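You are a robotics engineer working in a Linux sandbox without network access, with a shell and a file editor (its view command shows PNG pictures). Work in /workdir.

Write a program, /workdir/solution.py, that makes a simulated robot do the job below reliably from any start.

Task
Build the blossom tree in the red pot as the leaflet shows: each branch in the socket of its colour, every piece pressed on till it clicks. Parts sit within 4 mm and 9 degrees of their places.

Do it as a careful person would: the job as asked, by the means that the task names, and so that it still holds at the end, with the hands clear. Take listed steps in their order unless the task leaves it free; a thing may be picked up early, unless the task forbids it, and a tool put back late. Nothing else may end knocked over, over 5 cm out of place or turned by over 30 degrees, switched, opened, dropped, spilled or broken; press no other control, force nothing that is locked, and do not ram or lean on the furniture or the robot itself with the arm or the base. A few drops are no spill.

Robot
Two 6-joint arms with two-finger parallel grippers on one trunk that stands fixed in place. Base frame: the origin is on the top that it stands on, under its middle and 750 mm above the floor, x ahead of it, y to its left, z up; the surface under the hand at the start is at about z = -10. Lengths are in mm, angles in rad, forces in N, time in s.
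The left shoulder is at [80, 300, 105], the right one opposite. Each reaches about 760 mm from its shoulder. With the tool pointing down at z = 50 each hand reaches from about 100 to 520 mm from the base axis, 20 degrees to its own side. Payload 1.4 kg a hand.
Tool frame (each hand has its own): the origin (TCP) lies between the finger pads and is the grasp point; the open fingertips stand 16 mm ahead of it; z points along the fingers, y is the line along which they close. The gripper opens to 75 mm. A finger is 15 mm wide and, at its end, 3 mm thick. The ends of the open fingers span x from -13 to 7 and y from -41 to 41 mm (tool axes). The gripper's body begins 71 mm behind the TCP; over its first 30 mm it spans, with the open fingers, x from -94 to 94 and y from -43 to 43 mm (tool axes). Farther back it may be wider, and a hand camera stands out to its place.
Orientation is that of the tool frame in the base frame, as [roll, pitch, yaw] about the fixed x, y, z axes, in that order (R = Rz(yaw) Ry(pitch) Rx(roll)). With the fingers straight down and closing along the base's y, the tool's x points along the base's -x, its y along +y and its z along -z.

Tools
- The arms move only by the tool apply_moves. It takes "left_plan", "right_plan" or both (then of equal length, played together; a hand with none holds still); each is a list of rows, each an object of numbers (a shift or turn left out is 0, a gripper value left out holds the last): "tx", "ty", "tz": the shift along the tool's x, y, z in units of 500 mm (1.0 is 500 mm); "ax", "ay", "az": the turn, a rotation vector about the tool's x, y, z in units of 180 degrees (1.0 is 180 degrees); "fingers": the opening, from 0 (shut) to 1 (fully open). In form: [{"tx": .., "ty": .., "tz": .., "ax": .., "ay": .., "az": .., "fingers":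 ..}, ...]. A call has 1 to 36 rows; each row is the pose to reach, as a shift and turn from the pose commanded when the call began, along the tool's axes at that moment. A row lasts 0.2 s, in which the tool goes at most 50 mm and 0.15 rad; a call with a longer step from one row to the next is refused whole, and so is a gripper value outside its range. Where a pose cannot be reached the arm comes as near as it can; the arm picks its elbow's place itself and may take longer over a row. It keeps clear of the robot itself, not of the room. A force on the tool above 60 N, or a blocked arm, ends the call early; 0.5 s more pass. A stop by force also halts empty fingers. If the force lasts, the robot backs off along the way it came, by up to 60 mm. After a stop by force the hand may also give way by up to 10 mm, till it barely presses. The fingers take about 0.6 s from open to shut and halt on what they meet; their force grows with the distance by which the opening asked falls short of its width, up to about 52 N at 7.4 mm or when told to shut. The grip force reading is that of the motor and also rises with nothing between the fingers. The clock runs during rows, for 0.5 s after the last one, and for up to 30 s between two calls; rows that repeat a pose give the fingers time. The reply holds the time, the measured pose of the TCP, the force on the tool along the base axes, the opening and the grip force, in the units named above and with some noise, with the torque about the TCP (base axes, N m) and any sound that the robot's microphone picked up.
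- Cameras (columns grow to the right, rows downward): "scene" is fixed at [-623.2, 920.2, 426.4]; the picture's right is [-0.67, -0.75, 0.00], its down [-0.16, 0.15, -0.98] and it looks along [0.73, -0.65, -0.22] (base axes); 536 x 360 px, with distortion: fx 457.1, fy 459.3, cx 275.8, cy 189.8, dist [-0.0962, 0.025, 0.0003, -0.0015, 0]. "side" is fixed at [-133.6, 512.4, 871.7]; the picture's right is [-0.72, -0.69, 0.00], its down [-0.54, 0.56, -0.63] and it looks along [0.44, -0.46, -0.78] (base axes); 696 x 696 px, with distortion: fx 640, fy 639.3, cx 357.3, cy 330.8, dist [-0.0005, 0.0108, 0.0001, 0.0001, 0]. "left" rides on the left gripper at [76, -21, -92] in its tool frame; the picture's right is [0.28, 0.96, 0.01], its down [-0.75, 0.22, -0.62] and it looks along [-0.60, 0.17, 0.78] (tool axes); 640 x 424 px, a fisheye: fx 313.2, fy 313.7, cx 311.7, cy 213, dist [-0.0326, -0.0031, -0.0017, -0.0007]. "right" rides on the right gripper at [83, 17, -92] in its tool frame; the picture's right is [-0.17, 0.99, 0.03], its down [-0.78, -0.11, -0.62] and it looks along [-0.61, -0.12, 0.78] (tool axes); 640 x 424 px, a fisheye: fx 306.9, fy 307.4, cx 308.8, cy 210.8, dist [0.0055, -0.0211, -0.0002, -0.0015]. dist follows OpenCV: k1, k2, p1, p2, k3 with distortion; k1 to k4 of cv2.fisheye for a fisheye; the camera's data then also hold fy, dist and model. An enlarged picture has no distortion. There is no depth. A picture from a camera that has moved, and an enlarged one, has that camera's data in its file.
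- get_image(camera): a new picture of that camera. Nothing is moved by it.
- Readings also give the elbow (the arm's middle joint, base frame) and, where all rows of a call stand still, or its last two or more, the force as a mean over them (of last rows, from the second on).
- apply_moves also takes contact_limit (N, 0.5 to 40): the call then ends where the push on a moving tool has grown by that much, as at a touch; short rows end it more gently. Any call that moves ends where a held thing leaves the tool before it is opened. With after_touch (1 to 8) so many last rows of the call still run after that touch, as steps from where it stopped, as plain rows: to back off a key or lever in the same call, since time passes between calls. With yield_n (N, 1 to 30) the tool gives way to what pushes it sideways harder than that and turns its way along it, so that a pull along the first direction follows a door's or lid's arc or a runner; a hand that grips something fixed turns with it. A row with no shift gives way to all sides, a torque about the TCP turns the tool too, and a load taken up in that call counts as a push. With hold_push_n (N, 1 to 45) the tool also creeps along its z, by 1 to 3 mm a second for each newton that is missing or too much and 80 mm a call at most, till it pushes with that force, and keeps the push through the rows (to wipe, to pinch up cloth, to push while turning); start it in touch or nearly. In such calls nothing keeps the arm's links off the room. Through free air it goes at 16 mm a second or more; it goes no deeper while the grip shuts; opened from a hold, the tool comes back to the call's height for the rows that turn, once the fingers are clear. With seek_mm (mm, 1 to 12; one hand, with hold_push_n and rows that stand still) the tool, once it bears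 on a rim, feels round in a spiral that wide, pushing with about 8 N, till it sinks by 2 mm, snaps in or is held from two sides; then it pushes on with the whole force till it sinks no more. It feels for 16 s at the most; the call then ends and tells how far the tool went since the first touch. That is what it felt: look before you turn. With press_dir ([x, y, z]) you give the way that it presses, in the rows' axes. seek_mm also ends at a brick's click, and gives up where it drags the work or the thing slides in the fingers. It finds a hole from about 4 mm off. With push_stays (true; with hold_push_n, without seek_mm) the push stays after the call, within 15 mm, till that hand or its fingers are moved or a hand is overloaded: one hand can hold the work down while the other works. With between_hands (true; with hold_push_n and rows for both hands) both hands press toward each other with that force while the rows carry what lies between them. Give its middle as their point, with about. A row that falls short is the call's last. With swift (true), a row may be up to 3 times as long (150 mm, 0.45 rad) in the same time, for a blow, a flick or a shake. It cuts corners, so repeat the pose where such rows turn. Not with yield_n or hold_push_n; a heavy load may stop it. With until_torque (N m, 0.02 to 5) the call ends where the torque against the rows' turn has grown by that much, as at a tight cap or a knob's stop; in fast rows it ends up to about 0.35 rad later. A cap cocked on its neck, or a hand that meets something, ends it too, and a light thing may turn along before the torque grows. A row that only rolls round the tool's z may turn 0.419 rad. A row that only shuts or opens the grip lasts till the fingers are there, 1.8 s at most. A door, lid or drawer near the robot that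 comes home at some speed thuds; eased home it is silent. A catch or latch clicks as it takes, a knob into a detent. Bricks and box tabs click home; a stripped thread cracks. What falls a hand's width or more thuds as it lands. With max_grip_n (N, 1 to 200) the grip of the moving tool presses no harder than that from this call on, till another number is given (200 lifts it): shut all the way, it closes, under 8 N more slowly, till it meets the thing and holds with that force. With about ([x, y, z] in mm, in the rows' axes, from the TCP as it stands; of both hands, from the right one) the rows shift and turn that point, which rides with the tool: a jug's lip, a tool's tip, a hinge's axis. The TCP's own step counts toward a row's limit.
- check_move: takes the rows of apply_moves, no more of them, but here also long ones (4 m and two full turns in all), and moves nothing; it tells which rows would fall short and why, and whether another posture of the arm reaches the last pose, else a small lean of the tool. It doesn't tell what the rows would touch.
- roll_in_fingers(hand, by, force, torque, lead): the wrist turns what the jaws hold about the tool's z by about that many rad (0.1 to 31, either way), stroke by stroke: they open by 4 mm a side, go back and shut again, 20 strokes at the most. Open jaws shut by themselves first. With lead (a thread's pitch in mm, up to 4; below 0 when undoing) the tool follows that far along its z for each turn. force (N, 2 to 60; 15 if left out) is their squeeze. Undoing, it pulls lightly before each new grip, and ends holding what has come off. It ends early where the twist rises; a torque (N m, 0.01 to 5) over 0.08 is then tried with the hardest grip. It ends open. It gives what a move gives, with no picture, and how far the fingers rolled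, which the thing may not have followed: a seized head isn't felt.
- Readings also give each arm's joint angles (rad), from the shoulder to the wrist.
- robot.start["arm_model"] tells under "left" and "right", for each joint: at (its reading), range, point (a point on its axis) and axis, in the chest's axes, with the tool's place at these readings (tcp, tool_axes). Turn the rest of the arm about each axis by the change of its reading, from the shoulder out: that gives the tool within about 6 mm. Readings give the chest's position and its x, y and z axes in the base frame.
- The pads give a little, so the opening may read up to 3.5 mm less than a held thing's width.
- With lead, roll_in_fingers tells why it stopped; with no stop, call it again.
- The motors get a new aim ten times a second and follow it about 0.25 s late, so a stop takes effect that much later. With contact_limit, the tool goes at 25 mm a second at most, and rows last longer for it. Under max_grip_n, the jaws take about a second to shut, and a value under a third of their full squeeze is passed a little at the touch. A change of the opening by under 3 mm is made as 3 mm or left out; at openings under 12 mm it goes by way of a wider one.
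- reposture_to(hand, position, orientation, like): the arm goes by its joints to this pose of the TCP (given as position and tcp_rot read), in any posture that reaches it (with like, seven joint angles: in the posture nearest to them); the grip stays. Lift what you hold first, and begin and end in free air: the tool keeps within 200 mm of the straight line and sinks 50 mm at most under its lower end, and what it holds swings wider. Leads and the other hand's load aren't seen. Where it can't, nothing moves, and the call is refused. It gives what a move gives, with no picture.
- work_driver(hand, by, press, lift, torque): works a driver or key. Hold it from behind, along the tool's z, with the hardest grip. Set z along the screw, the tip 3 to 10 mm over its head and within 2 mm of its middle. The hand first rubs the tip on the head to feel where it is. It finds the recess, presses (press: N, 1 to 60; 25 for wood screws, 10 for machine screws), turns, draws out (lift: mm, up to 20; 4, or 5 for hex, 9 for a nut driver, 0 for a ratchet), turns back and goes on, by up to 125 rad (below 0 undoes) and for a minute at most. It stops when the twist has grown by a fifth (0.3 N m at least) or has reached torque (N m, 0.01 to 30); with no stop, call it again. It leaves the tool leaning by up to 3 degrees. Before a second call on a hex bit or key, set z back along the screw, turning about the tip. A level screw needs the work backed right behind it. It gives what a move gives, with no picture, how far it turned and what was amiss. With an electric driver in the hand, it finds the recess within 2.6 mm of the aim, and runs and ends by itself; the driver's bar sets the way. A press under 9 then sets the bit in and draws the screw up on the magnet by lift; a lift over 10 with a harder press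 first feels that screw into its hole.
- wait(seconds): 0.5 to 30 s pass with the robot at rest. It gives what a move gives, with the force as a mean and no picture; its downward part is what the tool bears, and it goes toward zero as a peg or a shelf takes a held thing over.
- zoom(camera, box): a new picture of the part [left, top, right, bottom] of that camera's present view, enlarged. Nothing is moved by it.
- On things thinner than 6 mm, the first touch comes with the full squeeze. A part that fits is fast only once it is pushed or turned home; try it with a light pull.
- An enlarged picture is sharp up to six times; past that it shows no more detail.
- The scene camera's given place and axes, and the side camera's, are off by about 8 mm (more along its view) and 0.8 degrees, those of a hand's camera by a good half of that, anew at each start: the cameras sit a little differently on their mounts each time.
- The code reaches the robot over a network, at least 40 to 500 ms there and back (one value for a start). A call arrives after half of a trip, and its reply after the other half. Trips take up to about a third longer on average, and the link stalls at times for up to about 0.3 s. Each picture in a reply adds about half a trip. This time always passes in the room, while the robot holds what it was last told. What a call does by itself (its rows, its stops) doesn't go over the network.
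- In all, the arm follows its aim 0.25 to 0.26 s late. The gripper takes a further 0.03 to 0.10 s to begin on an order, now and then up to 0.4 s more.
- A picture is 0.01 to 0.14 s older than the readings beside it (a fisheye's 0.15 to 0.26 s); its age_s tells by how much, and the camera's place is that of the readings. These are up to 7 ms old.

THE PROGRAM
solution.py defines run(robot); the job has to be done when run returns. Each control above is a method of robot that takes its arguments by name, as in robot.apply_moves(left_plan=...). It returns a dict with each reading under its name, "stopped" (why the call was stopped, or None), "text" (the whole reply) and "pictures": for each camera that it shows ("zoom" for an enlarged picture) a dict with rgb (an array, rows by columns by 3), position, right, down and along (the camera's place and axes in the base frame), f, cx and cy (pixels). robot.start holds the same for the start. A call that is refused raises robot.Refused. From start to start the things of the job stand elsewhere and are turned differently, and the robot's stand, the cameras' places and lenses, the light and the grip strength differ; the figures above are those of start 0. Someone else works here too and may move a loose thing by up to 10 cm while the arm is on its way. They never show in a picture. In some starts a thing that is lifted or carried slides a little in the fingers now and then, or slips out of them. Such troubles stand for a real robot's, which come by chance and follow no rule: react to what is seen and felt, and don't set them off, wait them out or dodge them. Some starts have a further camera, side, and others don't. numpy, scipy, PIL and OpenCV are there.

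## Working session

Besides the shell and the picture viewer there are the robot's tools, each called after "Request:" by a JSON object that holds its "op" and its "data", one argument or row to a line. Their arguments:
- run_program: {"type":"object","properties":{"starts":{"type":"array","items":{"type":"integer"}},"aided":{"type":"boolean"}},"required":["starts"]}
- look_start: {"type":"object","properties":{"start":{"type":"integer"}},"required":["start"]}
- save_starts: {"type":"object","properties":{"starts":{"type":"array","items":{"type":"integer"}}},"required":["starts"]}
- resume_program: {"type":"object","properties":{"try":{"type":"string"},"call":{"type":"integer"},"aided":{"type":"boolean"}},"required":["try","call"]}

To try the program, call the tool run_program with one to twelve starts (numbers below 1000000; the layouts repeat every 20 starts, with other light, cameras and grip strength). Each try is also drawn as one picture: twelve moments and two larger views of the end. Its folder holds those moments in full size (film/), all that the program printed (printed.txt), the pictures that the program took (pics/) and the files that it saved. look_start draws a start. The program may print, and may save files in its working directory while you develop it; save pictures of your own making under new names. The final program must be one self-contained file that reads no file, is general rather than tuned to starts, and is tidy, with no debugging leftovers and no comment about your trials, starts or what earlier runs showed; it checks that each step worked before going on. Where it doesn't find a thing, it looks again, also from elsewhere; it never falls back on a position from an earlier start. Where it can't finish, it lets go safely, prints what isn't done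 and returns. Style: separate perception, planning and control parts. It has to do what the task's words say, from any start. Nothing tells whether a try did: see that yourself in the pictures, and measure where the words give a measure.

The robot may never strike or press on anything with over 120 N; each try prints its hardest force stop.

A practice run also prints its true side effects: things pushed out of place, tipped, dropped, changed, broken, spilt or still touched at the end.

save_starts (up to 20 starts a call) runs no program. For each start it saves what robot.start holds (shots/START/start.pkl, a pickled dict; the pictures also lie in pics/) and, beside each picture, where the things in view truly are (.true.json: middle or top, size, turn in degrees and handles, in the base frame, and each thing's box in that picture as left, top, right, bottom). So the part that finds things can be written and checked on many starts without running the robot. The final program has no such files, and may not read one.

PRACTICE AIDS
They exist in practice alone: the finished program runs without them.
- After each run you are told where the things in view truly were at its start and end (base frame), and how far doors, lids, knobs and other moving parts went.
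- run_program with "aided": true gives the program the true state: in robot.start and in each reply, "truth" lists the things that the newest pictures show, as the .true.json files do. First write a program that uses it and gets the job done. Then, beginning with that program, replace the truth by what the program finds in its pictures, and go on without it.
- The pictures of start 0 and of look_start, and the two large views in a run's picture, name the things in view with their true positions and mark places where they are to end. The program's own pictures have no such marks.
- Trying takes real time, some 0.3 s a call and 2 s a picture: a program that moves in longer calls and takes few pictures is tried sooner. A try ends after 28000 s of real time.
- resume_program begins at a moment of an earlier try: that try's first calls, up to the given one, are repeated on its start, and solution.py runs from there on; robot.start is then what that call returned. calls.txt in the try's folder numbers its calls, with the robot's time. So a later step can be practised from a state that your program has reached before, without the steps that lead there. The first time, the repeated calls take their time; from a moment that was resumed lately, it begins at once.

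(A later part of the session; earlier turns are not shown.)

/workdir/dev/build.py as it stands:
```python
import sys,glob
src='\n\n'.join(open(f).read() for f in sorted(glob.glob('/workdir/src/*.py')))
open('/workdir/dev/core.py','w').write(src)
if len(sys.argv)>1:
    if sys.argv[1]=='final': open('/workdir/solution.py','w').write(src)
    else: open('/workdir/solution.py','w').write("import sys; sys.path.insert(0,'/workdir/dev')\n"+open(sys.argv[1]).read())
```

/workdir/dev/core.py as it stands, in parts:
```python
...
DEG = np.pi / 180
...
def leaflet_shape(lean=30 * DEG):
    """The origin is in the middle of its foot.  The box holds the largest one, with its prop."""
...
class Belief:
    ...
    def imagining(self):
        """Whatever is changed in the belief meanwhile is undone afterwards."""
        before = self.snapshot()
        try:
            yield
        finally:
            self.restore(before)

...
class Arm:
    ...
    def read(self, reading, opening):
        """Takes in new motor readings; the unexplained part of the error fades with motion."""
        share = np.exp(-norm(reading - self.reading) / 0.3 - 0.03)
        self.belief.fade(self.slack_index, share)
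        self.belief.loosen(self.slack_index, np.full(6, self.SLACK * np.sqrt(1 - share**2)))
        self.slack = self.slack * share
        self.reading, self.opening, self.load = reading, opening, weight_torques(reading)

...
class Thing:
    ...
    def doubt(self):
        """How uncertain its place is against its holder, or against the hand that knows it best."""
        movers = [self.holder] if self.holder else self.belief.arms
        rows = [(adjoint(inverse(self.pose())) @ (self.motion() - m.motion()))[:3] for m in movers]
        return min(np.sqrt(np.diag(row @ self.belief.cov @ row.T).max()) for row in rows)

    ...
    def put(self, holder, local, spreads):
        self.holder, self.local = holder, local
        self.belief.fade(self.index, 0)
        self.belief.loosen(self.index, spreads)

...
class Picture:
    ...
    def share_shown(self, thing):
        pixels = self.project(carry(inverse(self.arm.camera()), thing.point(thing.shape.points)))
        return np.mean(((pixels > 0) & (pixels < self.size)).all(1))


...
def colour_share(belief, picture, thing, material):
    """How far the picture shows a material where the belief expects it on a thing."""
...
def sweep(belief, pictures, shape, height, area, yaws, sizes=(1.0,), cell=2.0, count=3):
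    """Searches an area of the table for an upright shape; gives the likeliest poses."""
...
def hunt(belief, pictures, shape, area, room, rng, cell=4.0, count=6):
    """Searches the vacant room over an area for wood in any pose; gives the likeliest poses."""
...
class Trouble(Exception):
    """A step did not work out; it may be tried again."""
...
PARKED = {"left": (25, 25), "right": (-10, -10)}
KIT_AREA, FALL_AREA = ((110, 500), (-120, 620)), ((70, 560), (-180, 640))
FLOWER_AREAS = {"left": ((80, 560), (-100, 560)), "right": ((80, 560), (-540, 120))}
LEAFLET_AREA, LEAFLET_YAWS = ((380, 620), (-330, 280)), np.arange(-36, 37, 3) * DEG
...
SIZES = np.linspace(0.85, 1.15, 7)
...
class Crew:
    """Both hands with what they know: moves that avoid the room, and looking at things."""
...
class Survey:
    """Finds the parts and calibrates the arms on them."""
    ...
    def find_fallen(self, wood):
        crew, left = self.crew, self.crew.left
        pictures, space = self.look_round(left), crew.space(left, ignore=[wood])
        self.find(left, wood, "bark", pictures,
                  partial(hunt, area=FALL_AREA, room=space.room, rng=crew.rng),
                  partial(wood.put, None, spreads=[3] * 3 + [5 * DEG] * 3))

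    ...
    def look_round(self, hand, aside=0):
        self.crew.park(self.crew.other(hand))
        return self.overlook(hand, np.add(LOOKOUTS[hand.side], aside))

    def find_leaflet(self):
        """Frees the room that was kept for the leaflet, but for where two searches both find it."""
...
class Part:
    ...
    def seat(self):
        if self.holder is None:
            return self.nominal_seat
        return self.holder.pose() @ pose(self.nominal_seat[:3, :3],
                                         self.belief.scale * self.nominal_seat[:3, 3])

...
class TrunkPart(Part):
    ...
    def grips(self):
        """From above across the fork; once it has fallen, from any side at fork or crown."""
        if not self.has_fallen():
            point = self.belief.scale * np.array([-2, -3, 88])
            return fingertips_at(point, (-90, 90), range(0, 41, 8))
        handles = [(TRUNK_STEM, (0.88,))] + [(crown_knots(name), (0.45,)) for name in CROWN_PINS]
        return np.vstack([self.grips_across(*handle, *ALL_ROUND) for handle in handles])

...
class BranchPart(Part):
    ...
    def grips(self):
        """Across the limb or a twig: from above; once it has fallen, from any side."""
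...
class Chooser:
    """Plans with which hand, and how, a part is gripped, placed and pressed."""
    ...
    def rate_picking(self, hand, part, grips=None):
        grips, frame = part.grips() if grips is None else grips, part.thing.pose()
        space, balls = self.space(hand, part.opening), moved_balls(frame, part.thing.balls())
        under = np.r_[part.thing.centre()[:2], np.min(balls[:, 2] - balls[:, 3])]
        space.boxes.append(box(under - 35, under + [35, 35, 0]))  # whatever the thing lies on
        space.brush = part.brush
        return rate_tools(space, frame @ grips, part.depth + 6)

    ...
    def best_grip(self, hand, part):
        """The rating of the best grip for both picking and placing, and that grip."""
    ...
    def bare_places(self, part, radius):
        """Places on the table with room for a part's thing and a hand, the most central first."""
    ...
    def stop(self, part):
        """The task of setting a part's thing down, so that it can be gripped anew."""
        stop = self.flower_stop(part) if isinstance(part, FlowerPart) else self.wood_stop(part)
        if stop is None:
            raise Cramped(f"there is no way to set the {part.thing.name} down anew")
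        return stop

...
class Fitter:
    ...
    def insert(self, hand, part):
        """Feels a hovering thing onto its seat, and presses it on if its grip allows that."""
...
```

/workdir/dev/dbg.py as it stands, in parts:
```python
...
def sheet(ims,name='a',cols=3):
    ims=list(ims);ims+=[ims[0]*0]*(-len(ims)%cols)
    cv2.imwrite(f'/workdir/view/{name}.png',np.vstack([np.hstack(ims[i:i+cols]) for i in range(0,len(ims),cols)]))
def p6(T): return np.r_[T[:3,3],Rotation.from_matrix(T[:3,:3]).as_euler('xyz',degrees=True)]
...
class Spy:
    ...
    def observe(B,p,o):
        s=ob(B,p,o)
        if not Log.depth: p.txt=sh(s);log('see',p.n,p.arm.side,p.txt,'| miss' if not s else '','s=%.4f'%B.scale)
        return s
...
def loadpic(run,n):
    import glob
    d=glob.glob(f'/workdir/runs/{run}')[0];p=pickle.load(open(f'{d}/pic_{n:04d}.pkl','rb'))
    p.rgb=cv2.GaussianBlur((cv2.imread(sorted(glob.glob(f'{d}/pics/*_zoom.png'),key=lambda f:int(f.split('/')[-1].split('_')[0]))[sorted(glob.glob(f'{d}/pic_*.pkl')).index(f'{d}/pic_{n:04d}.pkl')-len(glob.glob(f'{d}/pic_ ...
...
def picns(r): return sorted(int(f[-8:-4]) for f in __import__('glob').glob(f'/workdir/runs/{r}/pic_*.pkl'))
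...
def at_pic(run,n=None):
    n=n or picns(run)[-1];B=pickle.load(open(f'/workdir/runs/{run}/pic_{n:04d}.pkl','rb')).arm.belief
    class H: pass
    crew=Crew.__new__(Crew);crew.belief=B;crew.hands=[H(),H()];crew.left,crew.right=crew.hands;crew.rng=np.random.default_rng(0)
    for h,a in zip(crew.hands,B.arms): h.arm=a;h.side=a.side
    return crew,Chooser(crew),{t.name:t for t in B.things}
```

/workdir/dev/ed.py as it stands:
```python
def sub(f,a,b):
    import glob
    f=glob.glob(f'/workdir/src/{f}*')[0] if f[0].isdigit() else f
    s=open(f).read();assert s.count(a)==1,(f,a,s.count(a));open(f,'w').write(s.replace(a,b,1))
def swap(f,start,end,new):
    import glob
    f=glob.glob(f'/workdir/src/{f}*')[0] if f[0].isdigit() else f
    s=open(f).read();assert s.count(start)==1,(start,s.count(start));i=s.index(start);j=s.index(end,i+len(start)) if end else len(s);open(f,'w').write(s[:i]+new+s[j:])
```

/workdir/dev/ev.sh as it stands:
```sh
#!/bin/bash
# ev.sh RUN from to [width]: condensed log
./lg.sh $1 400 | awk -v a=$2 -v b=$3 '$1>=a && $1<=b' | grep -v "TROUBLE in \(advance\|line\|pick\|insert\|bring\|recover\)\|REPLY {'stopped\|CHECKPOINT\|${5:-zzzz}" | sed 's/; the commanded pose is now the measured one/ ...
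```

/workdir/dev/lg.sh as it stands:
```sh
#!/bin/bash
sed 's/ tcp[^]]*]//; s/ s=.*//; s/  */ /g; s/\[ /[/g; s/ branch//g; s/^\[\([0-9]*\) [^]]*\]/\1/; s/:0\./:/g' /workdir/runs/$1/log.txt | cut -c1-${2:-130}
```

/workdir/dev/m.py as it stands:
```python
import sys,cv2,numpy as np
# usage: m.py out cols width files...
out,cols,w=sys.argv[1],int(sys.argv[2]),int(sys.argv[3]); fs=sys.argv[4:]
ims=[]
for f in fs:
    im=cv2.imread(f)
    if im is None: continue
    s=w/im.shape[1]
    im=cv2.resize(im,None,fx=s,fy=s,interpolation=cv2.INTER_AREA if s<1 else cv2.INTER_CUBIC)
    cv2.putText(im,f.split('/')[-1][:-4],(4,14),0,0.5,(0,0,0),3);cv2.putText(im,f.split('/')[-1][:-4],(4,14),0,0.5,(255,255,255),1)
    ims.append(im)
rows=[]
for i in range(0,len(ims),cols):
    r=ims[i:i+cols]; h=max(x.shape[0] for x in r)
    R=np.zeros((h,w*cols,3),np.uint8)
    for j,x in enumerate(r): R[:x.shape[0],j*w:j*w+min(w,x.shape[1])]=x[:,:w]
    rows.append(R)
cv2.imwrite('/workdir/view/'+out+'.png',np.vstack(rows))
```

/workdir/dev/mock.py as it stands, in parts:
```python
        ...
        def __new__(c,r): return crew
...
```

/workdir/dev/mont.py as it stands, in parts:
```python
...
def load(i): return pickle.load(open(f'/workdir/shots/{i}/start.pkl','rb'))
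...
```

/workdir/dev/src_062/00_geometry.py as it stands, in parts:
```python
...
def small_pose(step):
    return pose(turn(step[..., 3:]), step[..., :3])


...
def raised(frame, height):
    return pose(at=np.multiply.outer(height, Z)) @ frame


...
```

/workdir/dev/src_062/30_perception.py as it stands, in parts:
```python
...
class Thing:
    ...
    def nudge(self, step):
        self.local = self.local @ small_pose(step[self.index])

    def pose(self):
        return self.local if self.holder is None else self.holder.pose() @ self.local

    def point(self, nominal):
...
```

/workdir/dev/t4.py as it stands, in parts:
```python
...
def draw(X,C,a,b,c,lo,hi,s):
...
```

View /workdir/view/a.png

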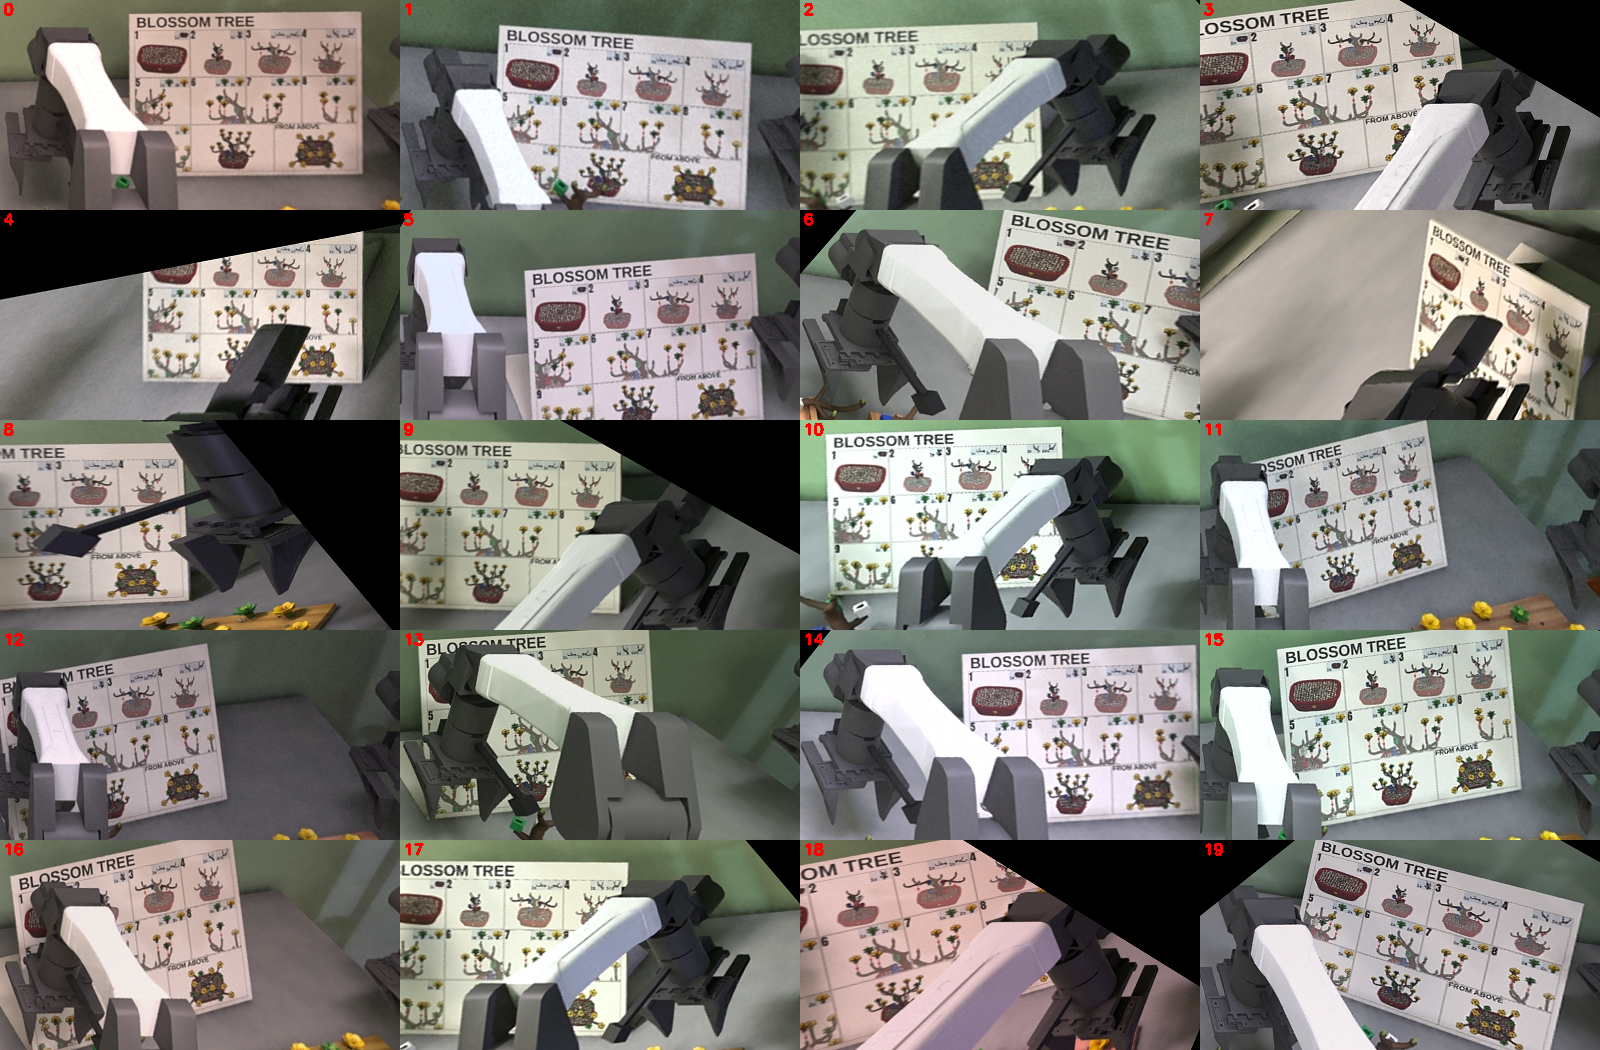

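```bash
cd /workdir/dev; for s in 8 19 10; do echo == $s; ./ev.sh 063_start$s 88 600 120 'see [0-9]\|locate\|path\|line\|feel\|watch\|push\|press\|turn_seat' | head -48; done; cat fall.py | head -60
```

```text
== 8
88 grip l F[-1 0 2] op14.6 g51 
90 see True [362. 200. 44. 0. 0. 15.] lean 0
90 pick DONE False local[27.2 0. 95. -164.2 0.2 89.1]
91 INJECT [361.86 199.31 187.98 -179.6 15.69 103.87]
93 PRINT trunk: the held thing left the tool (injected)
95 see False [366. 200. 20. -0. -0. 14.] lean 0
98 see False [366. 200. 20. -0. -0. 14.] lean 0
145 TROUBLE in find_fallen the trunk was not found
145 PRINT trunk: the trunk was not found
147 see False [366. 200. 20. -0. -0. 14.] lean 0
150 see False [366. 200. 20. -0. -0. 14.] lean 0
197 TROUBLE in find_fallen the trunk was not found
197 PRINT trunk: the trunk was not found
199 see False [366. 200. 20. -0. -0. 14.] lean 0
202 see False [366. 200. 20. -0. -0. 14.] lean 0
249 TROUBLE in find_fallen the trunk was not found
249 PRINT trunk: the trunk was not found
251 see False [366. 200. 20. -0. -0. 14.] lean 0
254 see False [366. 200. 20. -0. -0. 14.] lean 0
301 TROUBLE in find_fallen the trunk was not found
301 PRINT trunk: the trunk was not found
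303 see False [366. 200. 20. -0. -0. 14.] lean 0
306 see False [366. 200. 20. -0. -0. 14.] lean 0
353 TROUBLE in find_fallen the trunk was not found
353 PRINT trunk: the trunk was not found
355 see False [366. 200. 20. -0. -0. 14.] lean 0
358 see False [366. 200. 20. -0. -0. 14.] lean 0
405 TROUBLE in find_fallen the trunk was not found
405 PRINT trunk: the trunk was not found
405 PRINT Stopped: the trunk could not be fitted.
405 PRINT Not done: trunk, blue, red, green, white, sprig red (right), bl on the red (left), bl on the red (tip), sprig 
406 end
== 19
88 grip l F[4 0 0] op14.6 g57 
90 see True [404. 67. 41. -0. 1. -13.] lean 1
90 pick DONE False local[36.8 -1.2 90.4 -156.1 -2.1 92.3]
91 INJECT [337.37 44.81 277.15 158.17 26.62 63.14]
92 REPLY {'heard': 'thud, thud'}
93 PRINT trunk: the held thing left the tool (injected)
95 see False [407. 66. 16. -0. -0. -10.] lean 0
98 see False [407. 66. 16. -0. -0. -10.] lean 0
122 find_fallen [563.12 157.38 8.13 -20.64 -58.89 -17.81]
122 RELAY [200. 200. -5.15 0. 0. -145.18] [0.45 0.81 -0.37]
124 see False [563. 157. 8. -21. -59. -18.] lean 61
124 PRINT trunk: the trunk is not where it was
126 see False [563. 157. 8. -21. -59. -18.] lean 61
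130 see False [563. 157. 8. -21. -59. -18.] lean 61
177 TROUBLE in find_fallen the trunk was not found
177 PRINT trunk: the trunk was not found
179 see False [563. 157. 8. -21. -59. -18.] lean 61
182 see False [563. 157. 8. -21. -59. -18.] lean 61
196 find_fallen [486.96 133.36 61.98 -113.42 -61.32 -2.68]
196 PRINT trunk: there is too little room to grip the trunk
226 see False [487. 133. 62. -113. -61. -3.] lean 101
229 see False [487. 133. 62. -113. -61. -3.] lean 101
242 find_fallen [534.83 134.61 43.05 -137.38 -78.35 46.74]
244 see False [535. 135. 43. -137. -78. 47.] lean 99
244 PRINT trunk: the trunk is not where it was
246 see False [535. 135. 43. -137. -78. 47.] lean 99
249 see False [535. 135. 43. -137. -78. 47.] lean 99
262 find_fallen [535.46 133.08 41.85 -135.25 -77.92 44.9 ]
264 see False [535. 133. 42. -135. -78. 45.] lean 99
264 PRINT trunk: the trunk is not where it was
266 see False [535. 133. 42. -135. -78. 45.] lean 99
269 see False [535. 133. 42. -135. -78. 45.] lean 99
282 find_fallen [535.71 132.22 41.31 -136.64 -78.11 46. ]
284 see False [536. 132. 41. -137. -78. 46.] lean 99
284 PRINT trunk: the trunk is not where it was
286 see False [536. 132. 41. -137. -78. 46.] lean 99
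289 see False [536. 132. 41. -137. -78. 46.] lean 99
302 find_fallen [532.71 127.5 41.3 -163.27 -78.84 70.49]
304 see False [533. 128. 41. -163. -79. 70.] lean 101
304 PRINT trunk: the trunk is not where it was
304 PRINT trunk: the trunk could not be fitted
306 see False [533. 128. 41. -163. -79. 70.] lean 101
309 see False [533. 128. 41. -163. -79. 70.] lean 101
322 find_fallen [534.36 130.41 41.66 -158.21 -79.22 66.39]
322 RELAY [200. 200. -5.7 0. 0. -145.18] [0.45 0.81 -0.37]
324 see False [534. 130. 42. -158. -79. 66.] lean 100
324 PRINT trunk: the trunk is not where it was
326 see False [534. 130. 42. -158. -79. 66.] lean 100
== 10
88 grip l F[2 -1 1] op15.8 g58 
90 see True [413. 133. 44. 0. 2. -2.] lean 2
90 pick DONE False local[41.2 -4.1 97.4 -156. -3.3 91.1]
91 INJECT [325.98 131.06 271.51 166.1 29.48 89.67]
92 REPLY {'heard': 'thud'}
93 PRINT trunk: the held thing left the tool (injected)
95 see False [417. 133. 20. -0. -0. 0.] lean 0
98 see False [417. 133. 20. -0. -0. 0.] lean 0
111 find_fallen [277.83 103.56 88. 175.54 -54.62 -175.05]
111 PRINT trunk: there is no way to set the trunk down anew
141 see True [277. 103. 88. 175. -55. -175.] lean 125
141 PRINT trunk: there is no way to set the trunk down anew
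141 PRINT trunk: there is no way to set the trunk down anew
141 PRINT trunk: there is no way to set the trunk down anew
141 PRINT trunk: there is no way to set the trunk down anew
141 PRINT trunk: there is no way to set the trunk down anew
141 PRINT Stopped: the trunk could not be fitted.
141 PRINT Not done: trunk, blue, red, green, white, sprig red (right), bl on the red (left), bl on the red (tip), sprig 
142 end
from dbg import *
import sys
def job(seed):
    rng=np.random.default_rng(seed);run=f'045_start{rng.choice([5,7,9,52,59,62])}';k=int(rng.choice([0,0,1,2,3,4]))
    b=load(run,k,NoRobot)['b'];p=b.todo[0];t=p.thing;B=b.belief;ch=b.chooser;t.taken_from=[t.pose()]
    R=list(p.rests[[0,-2,-1]])+([unit(np.array([-.2,.5,.82]))] if k else [unit(np.array([-.98,0,.12]))])
    def lay(rest,at,yaw):
        rot=about(Z,yaw)@towards(rest,-Z,angle_between(rest,-Z));bl=t.balls();o=at-rot@t.shape.centre*B.scale;o[2]=B.table+(bl[:,:3]@rest+bl[:,3]).max();t.local=pose(rot,o)
    a,c=t.centre(),p.seat()[:3,3];sp=b.crew.space(b.crew.left,ignore=[t,*B.arms]);sp.table=-99;r=rng.integers(len(R))
    while 1:
        lay(R[r],a+rng.uniform()*(c-a)+rng.normal(0,60,3),rng.uniform(0,7))
        if sp.gaps(moved_balls(t.pose(),t.balls())).min()>0: break
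    ev=[f'{seed} {run[9:]} {t.name[:5]} r{r} {t.centre()[:2].round()}']
    def mount(st):
        if max(ch.best_grip(h,st)[0] for h in b.crew.hands)<=0: raise Trouble('nogrip')
        h=b.choose_hand(st);q,g=ch.best_grip(h,st);t.local=st.seat()@st.as_placed(g)@inverse(g)
        if st.rest is None: ev.append(f'rack({q:.2f})');return
        d=-t.local[2,:3];i=int(np.argmax(np.array(R)@d));at=t.centre();rot=t.local[:3,:3]@towards(R[i],d,angle_between(R[i],d))
        lay(R[i],at,0);lay(R[i],at,yaw_of(rot@t.local[:3,:3].T));ev.append(f'r{i}({q:.2g})')
    b.mount=mount
    try: h=b.choose_hand(p);q=ch.best_grip(h,p)[0];ev.append(f'OK {q:.3f}' if q else 'FAIL')
    except Trouble as e: ev.append('FAIL '+str(e)[:18])
    return ' '.join(ev)
if __name__=='__main__':
    from multiprocessing import Pool
    for s in Pool(2).imap(job,range(int(sys.argv[1]),int(sys.argv[2]))): print(s,flush=True)
```

```bash
cd /workdir/dev; rm -f ../view/a.png; python3 m.py a 3 500 ../runs/063_start19/ov_0124.jpg ../runs/063_start19/ov_0226.jpg ../runs/063_start19/ov_0244.jpg ../runs/063_start19/ov_0249.jpg ../runs/063_start8/ov_0095.jpg ../runs/063_start10/ov_0141.jpg; ./ev.sh 063_start19 326 700 120 'see [0-9]\|locate\|path\|line\|feel\|watch\|push\|press\|turn_seat' | head -30
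```

```text
326 see False [534. 130. 42. -158. -79. 66.] lean 100
329 see False [534. 130. 42. -158. -79. 66.] lean 100
342 find_fallen [534.43 130.15 40.75 -132.15 -77.56 40.89]
344 see False [534. 130. 41. -132. -78. 41.] lean 98
344 PRINT trunk: the trunk is not where it was
346 see False [534. 130. 41. -132. -78. 41.] lean 98
350 see False [534. 130. 41. -132. -78. 41.] lean 98
363 find_fallen [535.58 125.6 38.13 -160.1 -81.04 70.19]
365 see False [536. 126. 38. -160. -81. 70.] lean 98
365 PRINT trunk: the trunk is not where it was
367 see False [536. 126. 38. -160. -81. 70.] lean 98
371 see False [536. 126. 38. -160. -81. 70.] lean 98
384 find_fallen [533.16 126.05 40.37 -165.01 -79.28 72.23]
386 see False [533. 126. 40. -165. -79. 72.] lean 100
386 PRINT trunk: the trunk is not where it was
388 see False [533. 126. 40. -165. -79. 72.] lean 100
391 see True [561. 128. 22. -161. -82. 74.] lean 98
392 PRINT trunk: there is too little room to grip the trunk
394 see True [562. 127. 22. -165. -82. 77.] lean 98
396 see True [562. 126. 22. -165. -82. 77.] lean 98
400 grip l F[-1 1 3] op17.8 g58 
402 see False [553. 122. 47. -163. -81. 74.] lean 98
402 PRINT trunk: the trunk is not in the hand
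405 see True [562. 124. 22. -164. -82. 79.] lean 98
407 see True [562. 124. 22. -164. -82. 80.] lean 98
409 see True [562. 124. 22. -165. -82. 80.] lean 98
412 grip l F[0 1 2] op15.8 g57 
414 see False [560. 124. 46. -160. -82. 74.] lean 98
414 pick DONE False local[-59. -27.4 49.1 151.7 60.3 170.5]
415 bring DONE False local[-59. -27.4 49.1 151.7 60.3 170.5]
```

View /workdir/view/a.png

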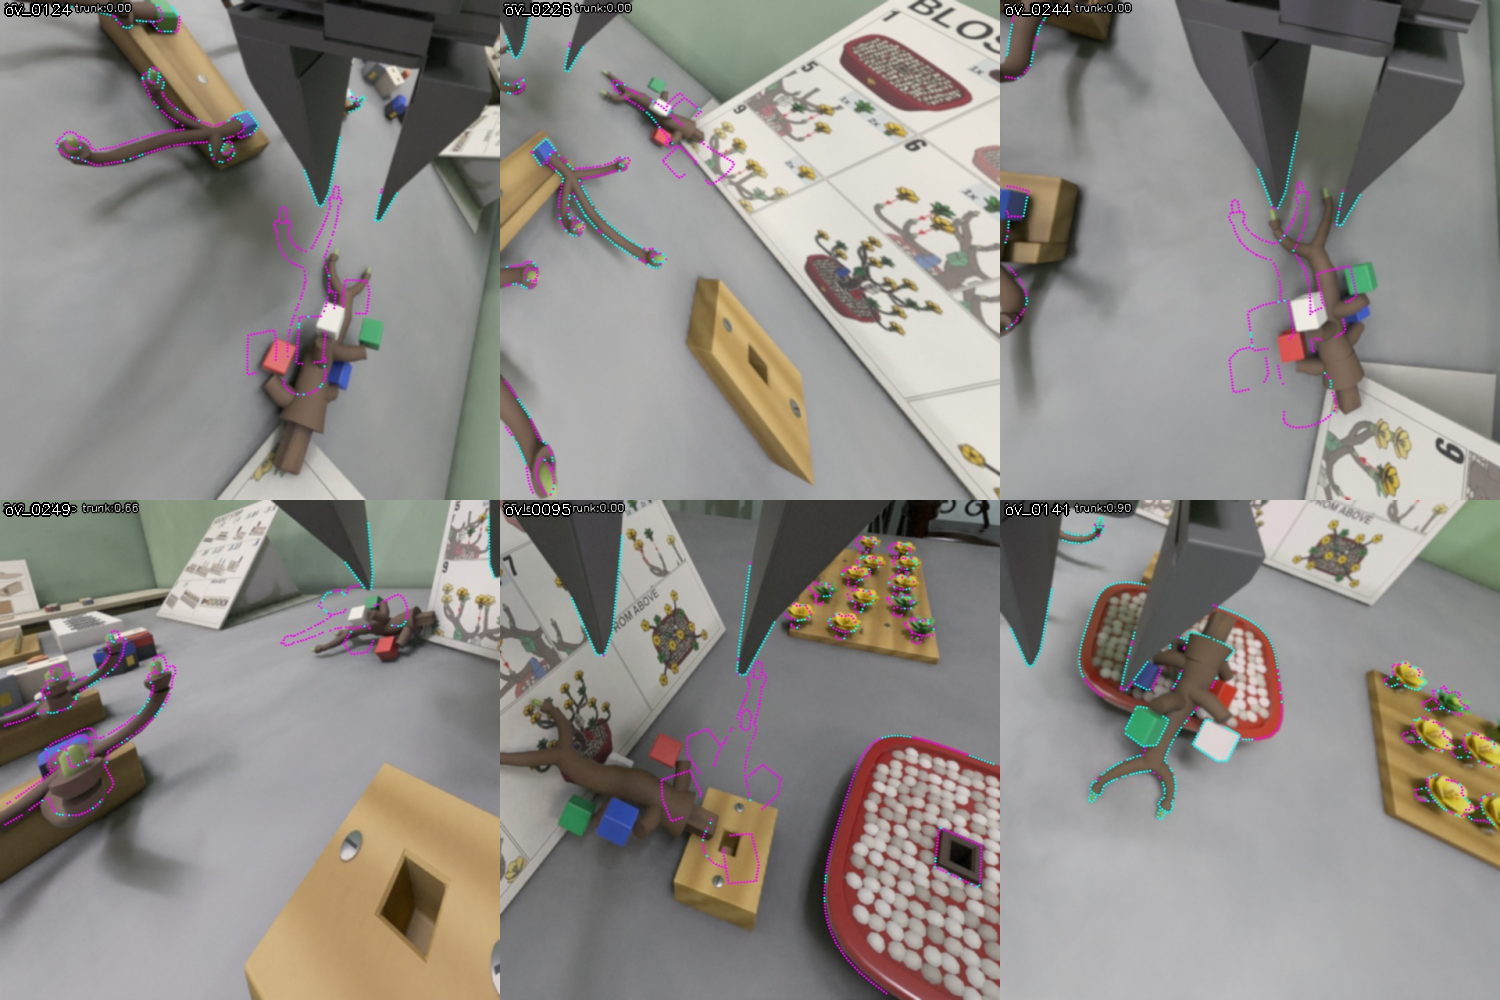

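```bash
cd /workdir; diff -rq src dev/src_062; cd dev; python3 - <<'E'
from ed import *
sub('30','''        self.local = self.local @ small_pose(step[self.index])

    def pose(self):
        return self.local if''','''        self.local = self.local @ small_pose(step[self.index])
        self.taken_from = [raised(spot, step[self.belief.table_index]) for spot in self.taken_from]

    def pose(self):
        return self.local if''')
sub('60','((70, 560), (-180, 640))','((70, 640), (-180, 640))')
sub('60','''        crew, left = self.crew, self.crew.left
        pictures, space = self.look_round(left), crew.space(left, ignore=[wood])
''','''        crew, left = self.crew, self.crew.left
        self.find_leaflet()
        pictures, space = self.look_round(left), crew.space(left, ignore=[wood])
''')
E
python3 build.py; cat leafcheck.py | head -30; grep -n "def raised" -A4 ../src/00_geometry.py; cat e6.py e7.py rs.py; sed -n 217,234p ../src/30_perception.py
```

```text
import cv2,glob,json,sys,numpy as np
from multiprocessing import Pool
ref=cv2.resize(cv2.imread('/workdir/view/leaf.png'),(440,344),interpolation=cv2.INTER_AREA)
def job(d):
    sift=cv2.SIFT_create();k0,d0=sift.detectAndCompute(ref,None);best=(0,ref*0)
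    fs=[f for f in sorted(glob.glob(d+'/pics/*_zoom.json')) if int(f.split('/')[-1].split('_')[0])<104]
    for f in [f for f in fs if json.load(open(f))['position'][1]<0 and json.load(open(f))['f']<400]:
        im=cv2.imread(f[:-4]+'png');k,de=sift.detectAndCompute(im,None)
        m=[a for a,b in cv2.BFMatcher().knnMatch(de,d0,k=2) if a.distance<.75*b.distance]
        if len(m)<12: continue
        H,i=cv2.findHomography(np.float32([k[a.queryIdx].pt for a in m]),np.float32([k0[a.trainIdx].pt for a in m]),cv2.RANSAC,3)
        if H is not None and i.sum()>best[0]: best=(i.sum(),cv2.warpPerspective(im,H,(440,344),flags=cv2.INTER_CUBIC))
    im=best[1];im=np.clip(im*(235/np.maximum(np.percentile(im.reshape(-1,3),85,0),1)),0,255).astype(np.uint8)
    cv2.putText(im,d.split('start')[-1],(300,22),0,.7,(255,0,0),2);return im
if __name__=='__main__':
    ims=[ref]+Pool(2).map(job,[f'/workdir/runs/{sys.argv[1]}_start{n}' for n in sys.argv[2:]]);ims+=[ref*0]*(-len(ims)%3)
    cv2.imwrite('/workdir/view/a.png',np.vstack([np.hstack(ims[i:i+3]) for i in range(0,len(ims),3)]))
74:def raised(frame, height):
75-    return pose(at=np.multiply.outer(height, Z)) @ frame
76-
77-
78-def adjoint(frame):
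from dbg import *
import traceback
def run(robot):
    hook();trace();core.print=lambda *a:log('PRINT',*a,*(['CRASH',traceback.format_exc()] if a[0].startswith('Stopped') and 'core.Trouble' not in traceback.format_exc()[-300:] else []))
    try: core.run(Spy(robot))
    except BaseException: log('CRASH',traceback.format_exc())
    log('end');Log.flush()
from dbg import *
def run(robot):
    hook();trace();core.print=lambda *a:log('PRINT',*a)
    import json
    key=min(json.load(open('/workdir/dev/resume.json')),key=lambda k:abs(k['time']-robot.start['time']))
    try:
        b=load(key['run'],key['ck'],robot)['b'];log('RESUME',key)
        wood={}
        for p in b.todo:
            if isinstance(p,FlowerPart) and 'anchors' not in vars(p):
                T=next(t for t in b.belief.things if t.name=='trunk')
                p.anchors=[BranchPart(t.name.split()[0],t,T) for t in b.belief.things if 'branch' in t.name]
        exec(key.get('code',''),globals(),locals())
        for k in range(key['n']): b.mount(b.todo[0]);b.todo.pop(0)
    except BaseException: log('CRASH',__import__('traceback').format_exc())
    log('end');Log.flush()
"""rs.py RUN:ck:n[:code] ... -> resume.json, prints the calls"""
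import sys,json,re
out=[]
for a in sys.argv[1:]:
    run,ck,n,*code=a.split(':',3)
    l=next(l for l in open(f'/workdir/runs/{run}/log.txt') if f'CHECKPOINT {ck} ' in l)
    c,t=re.match(r'\[(\d+) (\d+)s',l).groups();out.append(dict(run=run,ck=ck,n=int(n),time=int(t),code=''.join(code)));print(run,'call',c,'time',t)
json.dump(out,open('/workdir/dev/resume.json','w'))

class Picture:
    """An enlarged, undistorted picture of a hand's camera, with the arm's readings."""

    def __init__(self, data, arm, reading, opening):
        self.arm, self.reading, self.opening = arm, reading, opening
        self.rgb = cv2.GaussianBlur((data["rgb"] * arm.gains).astype(np.float32), (0, 0), 0.8)
        self.focal = np.array([data["f"], data.get("fy", data["f"])])
        self.middle = np.array([data["cx"], data["cy"]])
        self.size = np.array(self.rgb.shape[1::-1])

    def project(self, points):
        return points[..., :2] / np.maximum(points[..., 2:], 1) * self.focal + self.middle

    def share_shown(self, thing):
        pixels = self.project(carry(inverse(self.arm.camera()), thing.point(thing.shape.points)))
        return np.mean(((pixels > 0) & (pixels < self.size)).all(1))
```

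```bash
cd /workdir/dev; cat > ff.py <<'E'
from dbg import *
import sys
def pics(r,ns,B):
    out=[]
    for n in ns:
        p=loadpic(r,n);p.arm=next(a for a in B.arms if a.side==p.arm.side);out.append(p)
    return out
def job(s):
    r=f'063_start{s}';ns=picns(r);L=[n for n in ns if 99<n][:6]
    crew,ch,T=at_pic(r,L[-1]);B=crew.belief;sv=Survey(crew)
    P={'left':pics(r,L,B),'right':[p for p in pics(r,[n for n in ns if 66<n<83],B) if p.arm.side=='right']}
    for h in crew.hands: h.sync=lambda:None
    sv.look_round=lambda h,aside=0:P[h.side]
    def no(*a): raise Trouble('again')
    sv.overlook=no;t=time.time();w=T['trunk']
    try: sv.find_fallen(w)
    except Trouble as e: return f'{s} {e}'
    out=f'{s} leaf {sv.leaflet is not None} {p6(w.pose()).round()} doubt {w.doubt():.1f} {time.time()-t:.0f}s '
    for p in P['left']:
        with B.imagining(): out+=' %.2f/%.1f'%(observe(B,p,[w]).get(w,0),p.share_shown(w))
    pickle.dump(B,open(f'/tmp/B{s}.pkl','wb'))
    return out
if __name__=='__main__':
    from multiprocessing import Pool
    for o in Pool(2).imap(job,sys.argv[1:]): print(o,flush=True)
E
OMP_NUM_THREADS=1 python3 ff.py 8 19 10 13 1 4 15; for s in 10 13 1 4 15; do grep find_fallen ../runs/063_start$s/log.txt | head -1; done
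```

```text
8 again
19 leaf True [ 563.  133.   20. -166.  -82.   78.] doubt 2.7 20s  0.89/1.0 0.76/1.0 0.66/0.4 0.75/1.0 0.00/0.0 0.85/1.0
10 leaf True [ 278.  104.   88.  176.  -55. -175.] doubt 1.4 18s  0.91/1.0 0.75/0.6 0.00/0.0 0.71/0.9 0.00/0.0 0.87/1.0
13 leaf True [ 428.   56.   15.   -9.   69. -116.] doubt 2.3 18s  0.96/1.0 0.96/1.0 0.00/0.0 0.00/1.0 0.00/0.0 0.93/0.9
1 leaf True [379.  61.  14.  -0. -29.  -3.] doubt 1.9 18s  0.90/1.0 0.93/1.0 0.00/0.0 0.00/1.0 0.00/0.0 0.92/1.0
4 leaf True [330.  51.  13.  55.  41.  18.] doubt 2.5 18s  0.98/1.0 0.91/1.0 0.00/0.0 0.00/1.0 0.00/0.0 0.91/1.0
15 leaf True [368. 134.  29.  90.   9.  20.] doubt 0.9 20s  0.96/1.0 0.89/1.0 0.93/1.0 0.00/0.0 0.90/1.0 0.00/0.0
[111 260s 346] find_fallen [ 277.83  103.56   88.    175.54  -54.62 -175.05]
[111 243s 297] find_fallen [ 428.15   56.11   14.54   -8.93   69.22 -116.08]
[112 249s 339] find_fallen [379.05  61.3   13.82  -0.23 -28.86  -2.54]
[112 267s 347] find_fallen [330.48  50.63  11.48  54.52  41.47  17.54]
[113 282s 351] find_fallen [368.09 134.42  30.52  90.01   8.43  19.93]
```

```bash
cd /workdir/dev; rm -f ../view/a.png; cat > /tmp/t.py <<'E'
import sys;sys.path.insert(0,'/workdir/dev')
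from ff import *
r='063_start8';ns=picns(r);L=[n for n in ns if 99<n][:6];print(L)
crew,ch,T=at_pic(r,L[-1]);B=crew.belief;sv=Survey(crew)
P={'left':pics(r,L,B),'right':[p for p in pics(r,[n for n in ns if 66<n<83],B) if p.arm.side=='right']}
sv.look_round=lambda h,aside=0:P[h.side]
sv.find_leaflet();print(sv.leaflet is not None and p6(sv.leaflet))
w=T['trunk'];sp=crew.space(crew.left,ignore=[w])
F=hunt(B,P['left'],w.shape,FALL_AREA,sp.room,crew.rng)
for f in F:
    o=''
    for p in P['left']:
        with B.imagining():
            w.put(None,f,[3]*3+[5*DEG]*3);s=observe(B,p,[w]).get(w,0);o+=' %.2f/%.1f/%.2f'%(s,p.share_shown(w),colour_share(B,p,w,'bark') if s else 0)
    print(p6(f).round(),o)
w.put(None,F[0],[3]*3+[5*DEG]*3);ims=[]
for p in P['left']:
    p.arm.read(p.reading,p.opening);ims.append(draw(B,p,[w],size=400))
sheet([ims[i] for i in (0,1,5)])
E
python3 /tmp/t.py
```

```text
[101, 103, 105, 107, 109, 111]
False
[427. 194.  21. -29.  -5. -11.]  0.00/0.9/0.00 0.00/1.0/0.00 0.00/0.2/0.00 0.00/1.0/0.00 0.00/0.0/0.00 0.00/1.0/0.00
[ 448.  219.   77. -151.  -67.  150.]  0.00/1.0/0.00 0.00/1.0/0.00 0.00/0.3/0.00 0.00/1.0/0.00 0.00/0.0/0.00 0.00/1.0/0.00
[437. 209.  33. -14. -23.   7.]  0.00/1.0/0.00 0.00/1.0/0.00 0.00/0.1/0.00 0.00/1.0/0.00 0.00/0.1/0.00 0.00/1.0/0.00
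[461. 210.  46. -50. -61.  44.]  0.00/1.0/0.00 0.00/1.0/0.00 0.00/0.3/0.00 0.00/1.0/0.00 0.00/0.1/0.00 0.00/1.0/0.00
[451. 221.  54.  -3. -67.  11.]  0.00/1.0/0.00 0.00/1.0/0.00 0.59/0.1/0.96 0.00/1.0/0.00 0.00/0.1/0.00 0.00/1.0/0.00
[443. 217.  37.  -2. -38.   8.]  0.00/1.0/0.00 0.00/1.0/0.00 0.46/0.1/0.57 0.00/1.0/0.00 0.00/0.0/0.00 0.00/1.0/0.00
```

View /workdir/view/a.png

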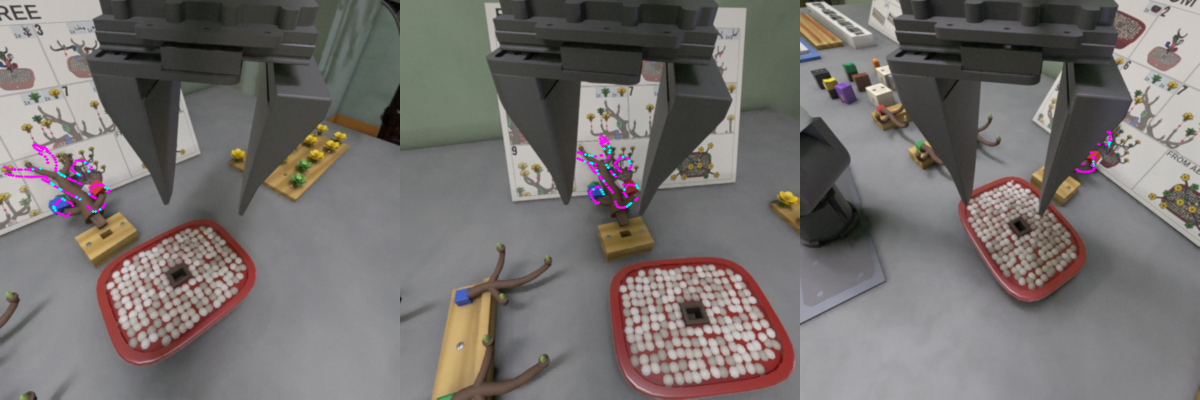

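```bash
cd /workdir/dev; python3 - <<'E'
from ed import *
sub('60','''        crew, left = self.crew, self.crew.left
        self.find_leaflet()
        pictures, space = self.look_round(left), crew.space(left, ignore=[wood])
''','''        """Searches for wood wherever nothing else is, and in the room kept for the leaflet."""
        crew, left = self.crew, self.crew.left
        pictures, space = self.look_round(left), crew.space(left, ignore=[wood])
        del space.boxes[len(self.belief.fixtures) - 1]
''')
E
python3 build.py; OMP_NUM_THREADS=1 python3 ff.py 8 19 10 13 1 4 15
```

```text
8 leaf False [395. 204.  31. -13.  70.   3.] doubt 2.4 17s  0.92/1.0 0.88/1.0 0.88/0.4 0.90/1.0 0.00/0.0 0.66/1.0
19 leaf False [ 564.  134.   20. -165.  -82.   78.] doubt 2.7 18s  0.88/1.0 0.75/1.0 0.70/0.4 0.67/1.0 0.00/0.0 0.82/1.0
10 leaf False [ 278.  103.   88.  176.  -55. -175.] doubt 1.4 15s  0.91/1.0 0.75/0.6 0.00/0.0 0.74/0.9 0.00/0.0 0.86/1.0
13 leaf False [ 427.   57.   15.   -9.   69. -116.] doubt 2.3 15s  0.94/1.0 0.95/1.0 0.00/0.0 0.00/1.0 0.00/0.0 0.95/0.9
1 leaf False [379.  61.  14.  -0. -29.  -2.] doubt 1.9 14s  0.86/1.0 0.92/1.0 0.00/0.0 0.00/1.0 0.00/0.0 0.90/1.0
4 leaf False [329.  51.  13.  55.  41.  18.] doubt 2.4 15s  0.97/1.0 0.91/1.0 0.00/0.0 0.00/1.0 0.00/0.0 0.91/1.0
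15 leaf False [368. 134.  31.  90.   8.  20.] doubt 1.6 16s  0.96/1.0 0.94/1.0 0.94/1.0 0.00/0.0 0.90/1.0 0.00/0.0
```

```bash
cd /workdir/dev; python3 - <<'E'
from ed import *
sub('60','''        pictures, space = self.look_round(left), crew.space(left, ignore=[wood])
        del space.boxes[len(self.belief.fixtures) - 1]
''','''        pictures = self.look_round(left)
        with self.belief.imagining():
            self.belief.fixtures = self.belief.fixtures[:-1]
            space = crew.space(left, ignore=[wood])
''')
E
python3 build.py; cat > /tmp/t.py <<'E'
import sys;sys.path.insert(0,'/workdir/dev')
from ff import *
r='063_start8';ns=picns(r)
crew,ch,T=at_pic(r,111);B=crew.belief
R=[p for p in pics(r,[n for n in ns if 66<n<83],B) if p.arm.side=='right']
L=[n for n in ns if 99<n<146];shape=leaflet_shape()
for k in range(4):
    P=pics(r,L[6*k:6*k+6],B)+R
    print([p6(sweep(B,v,shape,0,LEAFLET_AREA,LEAFLET_YAWS,SIZES,cell=4.)[0])[[0,1,5]].round() for v in (P[::2],P[1::2],P,P[:6])])
print(len(R))
E
python3 /tmp/t.py
```

```text
[array([480., 182.,   3.]), array([ 436., -122.,   -6.]), array([476., 178.,   3.]), array([476., 174.,   6.])]
[array([472., 186.,   3.]), array([476., 174.,   6.]), array([476., 174.,   6.]), array([476., 170.,   6.])]
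[array([472., 182.,   3.]), array([476., 174.,   3.]), array([476., 178.,   3.]), array([476., 174.,   3.])]
[array([472., 186.,   3.]), array([ 436., -122.,   -6.]), array([472., 182.,   3.]), array([476., 170.,   6.])]
7
```

```bash
cd /workdir/dev; cat > fp.py <<'E'
from ff import *
def setup(s,leaf=None):
    B=pickle.load(open(f'/tmp/B{s}.pkl','rb'))
    class H: pass
    crew=Crew.__new__(Crew);crew.belief=B;crew.hands=[H(),H()];crew.left,crew.right=crew.hands;crew.rng=np.random.default_rng(0)
    for h,a in zip(crew.hands,B.arms): h.arm=a;h.side=a.side
    T={t.name:t for t in B.things};r=f'063_start{s}';ns=picns(r)
    P=pics(r,[n for n in ns if 99<n][:6],B)+[p for p in pics(r,[n for n in ns if 66<n<83],B) if p.arm.side=='right']
    sh_=leaflet_shape();f=sweep(B,P,sh_,0,LEAFLET_AREA,LEAFLET_YAWS,SIZES,cell=4.)[0];m,h=sh_.boxes[0];B.fixtures[-1]=f@m,h
    return crew,Chooser(crew),TrunkPart('trunk',T['trunk'],T['pot'],np.eye(4))
if __name__=='__main__':
  for s in sys.argv[1:]:
    crew,ch,p=setup(s);t=p.thing;g=p.grips()
    for p.brush in (0,4):
        print(s,'brush',p.brush,len(g),[(np.count_nonzero(r),r.max().round(3)) for r in (ch.rate_picking(h,p,g) for h in crew.hands)],'direct',[round(ch.best_grip(h,p)[0],3) for h in crew.hands],'places',[len(ch.bare_places(p,k)) for k in (t.shape.size/2,60,50,45)])
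        try: st=ch.stop(p);print('   stop',p6(st.seat()).round(),st.rest,[round(ch.best_grip(h,st)[0],4) for h in crew.hands])
        except Trouble as e: print('  ',e)
E
python3 fp.py 8 10 19
```

```text
8 brush 0 517 [(np.int64(31), np.float64(0.884)), (np.int64(6), np.float64(0.587))] direct [np.float64(0.0), np.float64(0.0)] places [2, 13, 22, 29]
   stop [200. -40.  -1.   0.   0.  14.] [ 0.95  0.05 -0.32] [np.float64(0.1634), np.float64(0.0419)]
8 brush 4 517 [(np.int64(69), np.float64(1.0)), (np.int64(15), np.float64(1.0))] direct [np.float64(0.0), np.float64(0.0)] places [2, 13, 22, 29]
   stop [200. -40.  -1.   0.   0.  14.] [ 0.95  0.05 -0.32] [np.float64(0.4307), np.float64(0.1326)]
10 brush 0 582 [(np.int64(1), np.float64(0.288)), (np.int64(1), np.float64(0.129))] direct [np.float64(0.0), np.float64(0.0)] places [0, 15, 28, 32]
   there is no way to set the trunk down anew
10 brush 4 582 [(np.int64(2), np.float64(0.541)), (np.int64(2), np.float64(0.237))] direct [np.float64(0.0), np.float64(0.0)] places [0, 15, 28, 32]
   there is no way to set the trunk down anew
19 brush 0 517 [(np.int64(1), np.float64(0.126)), (np.int64(0), np.float64(0.0))] direct [np.float64(0.0), np.float64(0.0)] places [4, 13, 34, 35]
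   stop [200. 200.  -8.   0.   0. -10.] [ 0.45  0.81 -0.37] [np.float64(0.0), np.float64(0.0)]
19 brush 4 517 [(np.int64(9), np.float64(0.724)), (np.int64(0), np.float64(0.0))] direct [np.float64(0.0), np.float64(0.0)] places [4, 13, 34, 35]
   stop [200. 200.  -8.   0.   0.  35.] [ 0.45  0.81 -0.37] [np.float64(0.0002), np.float64(0.0)]
```

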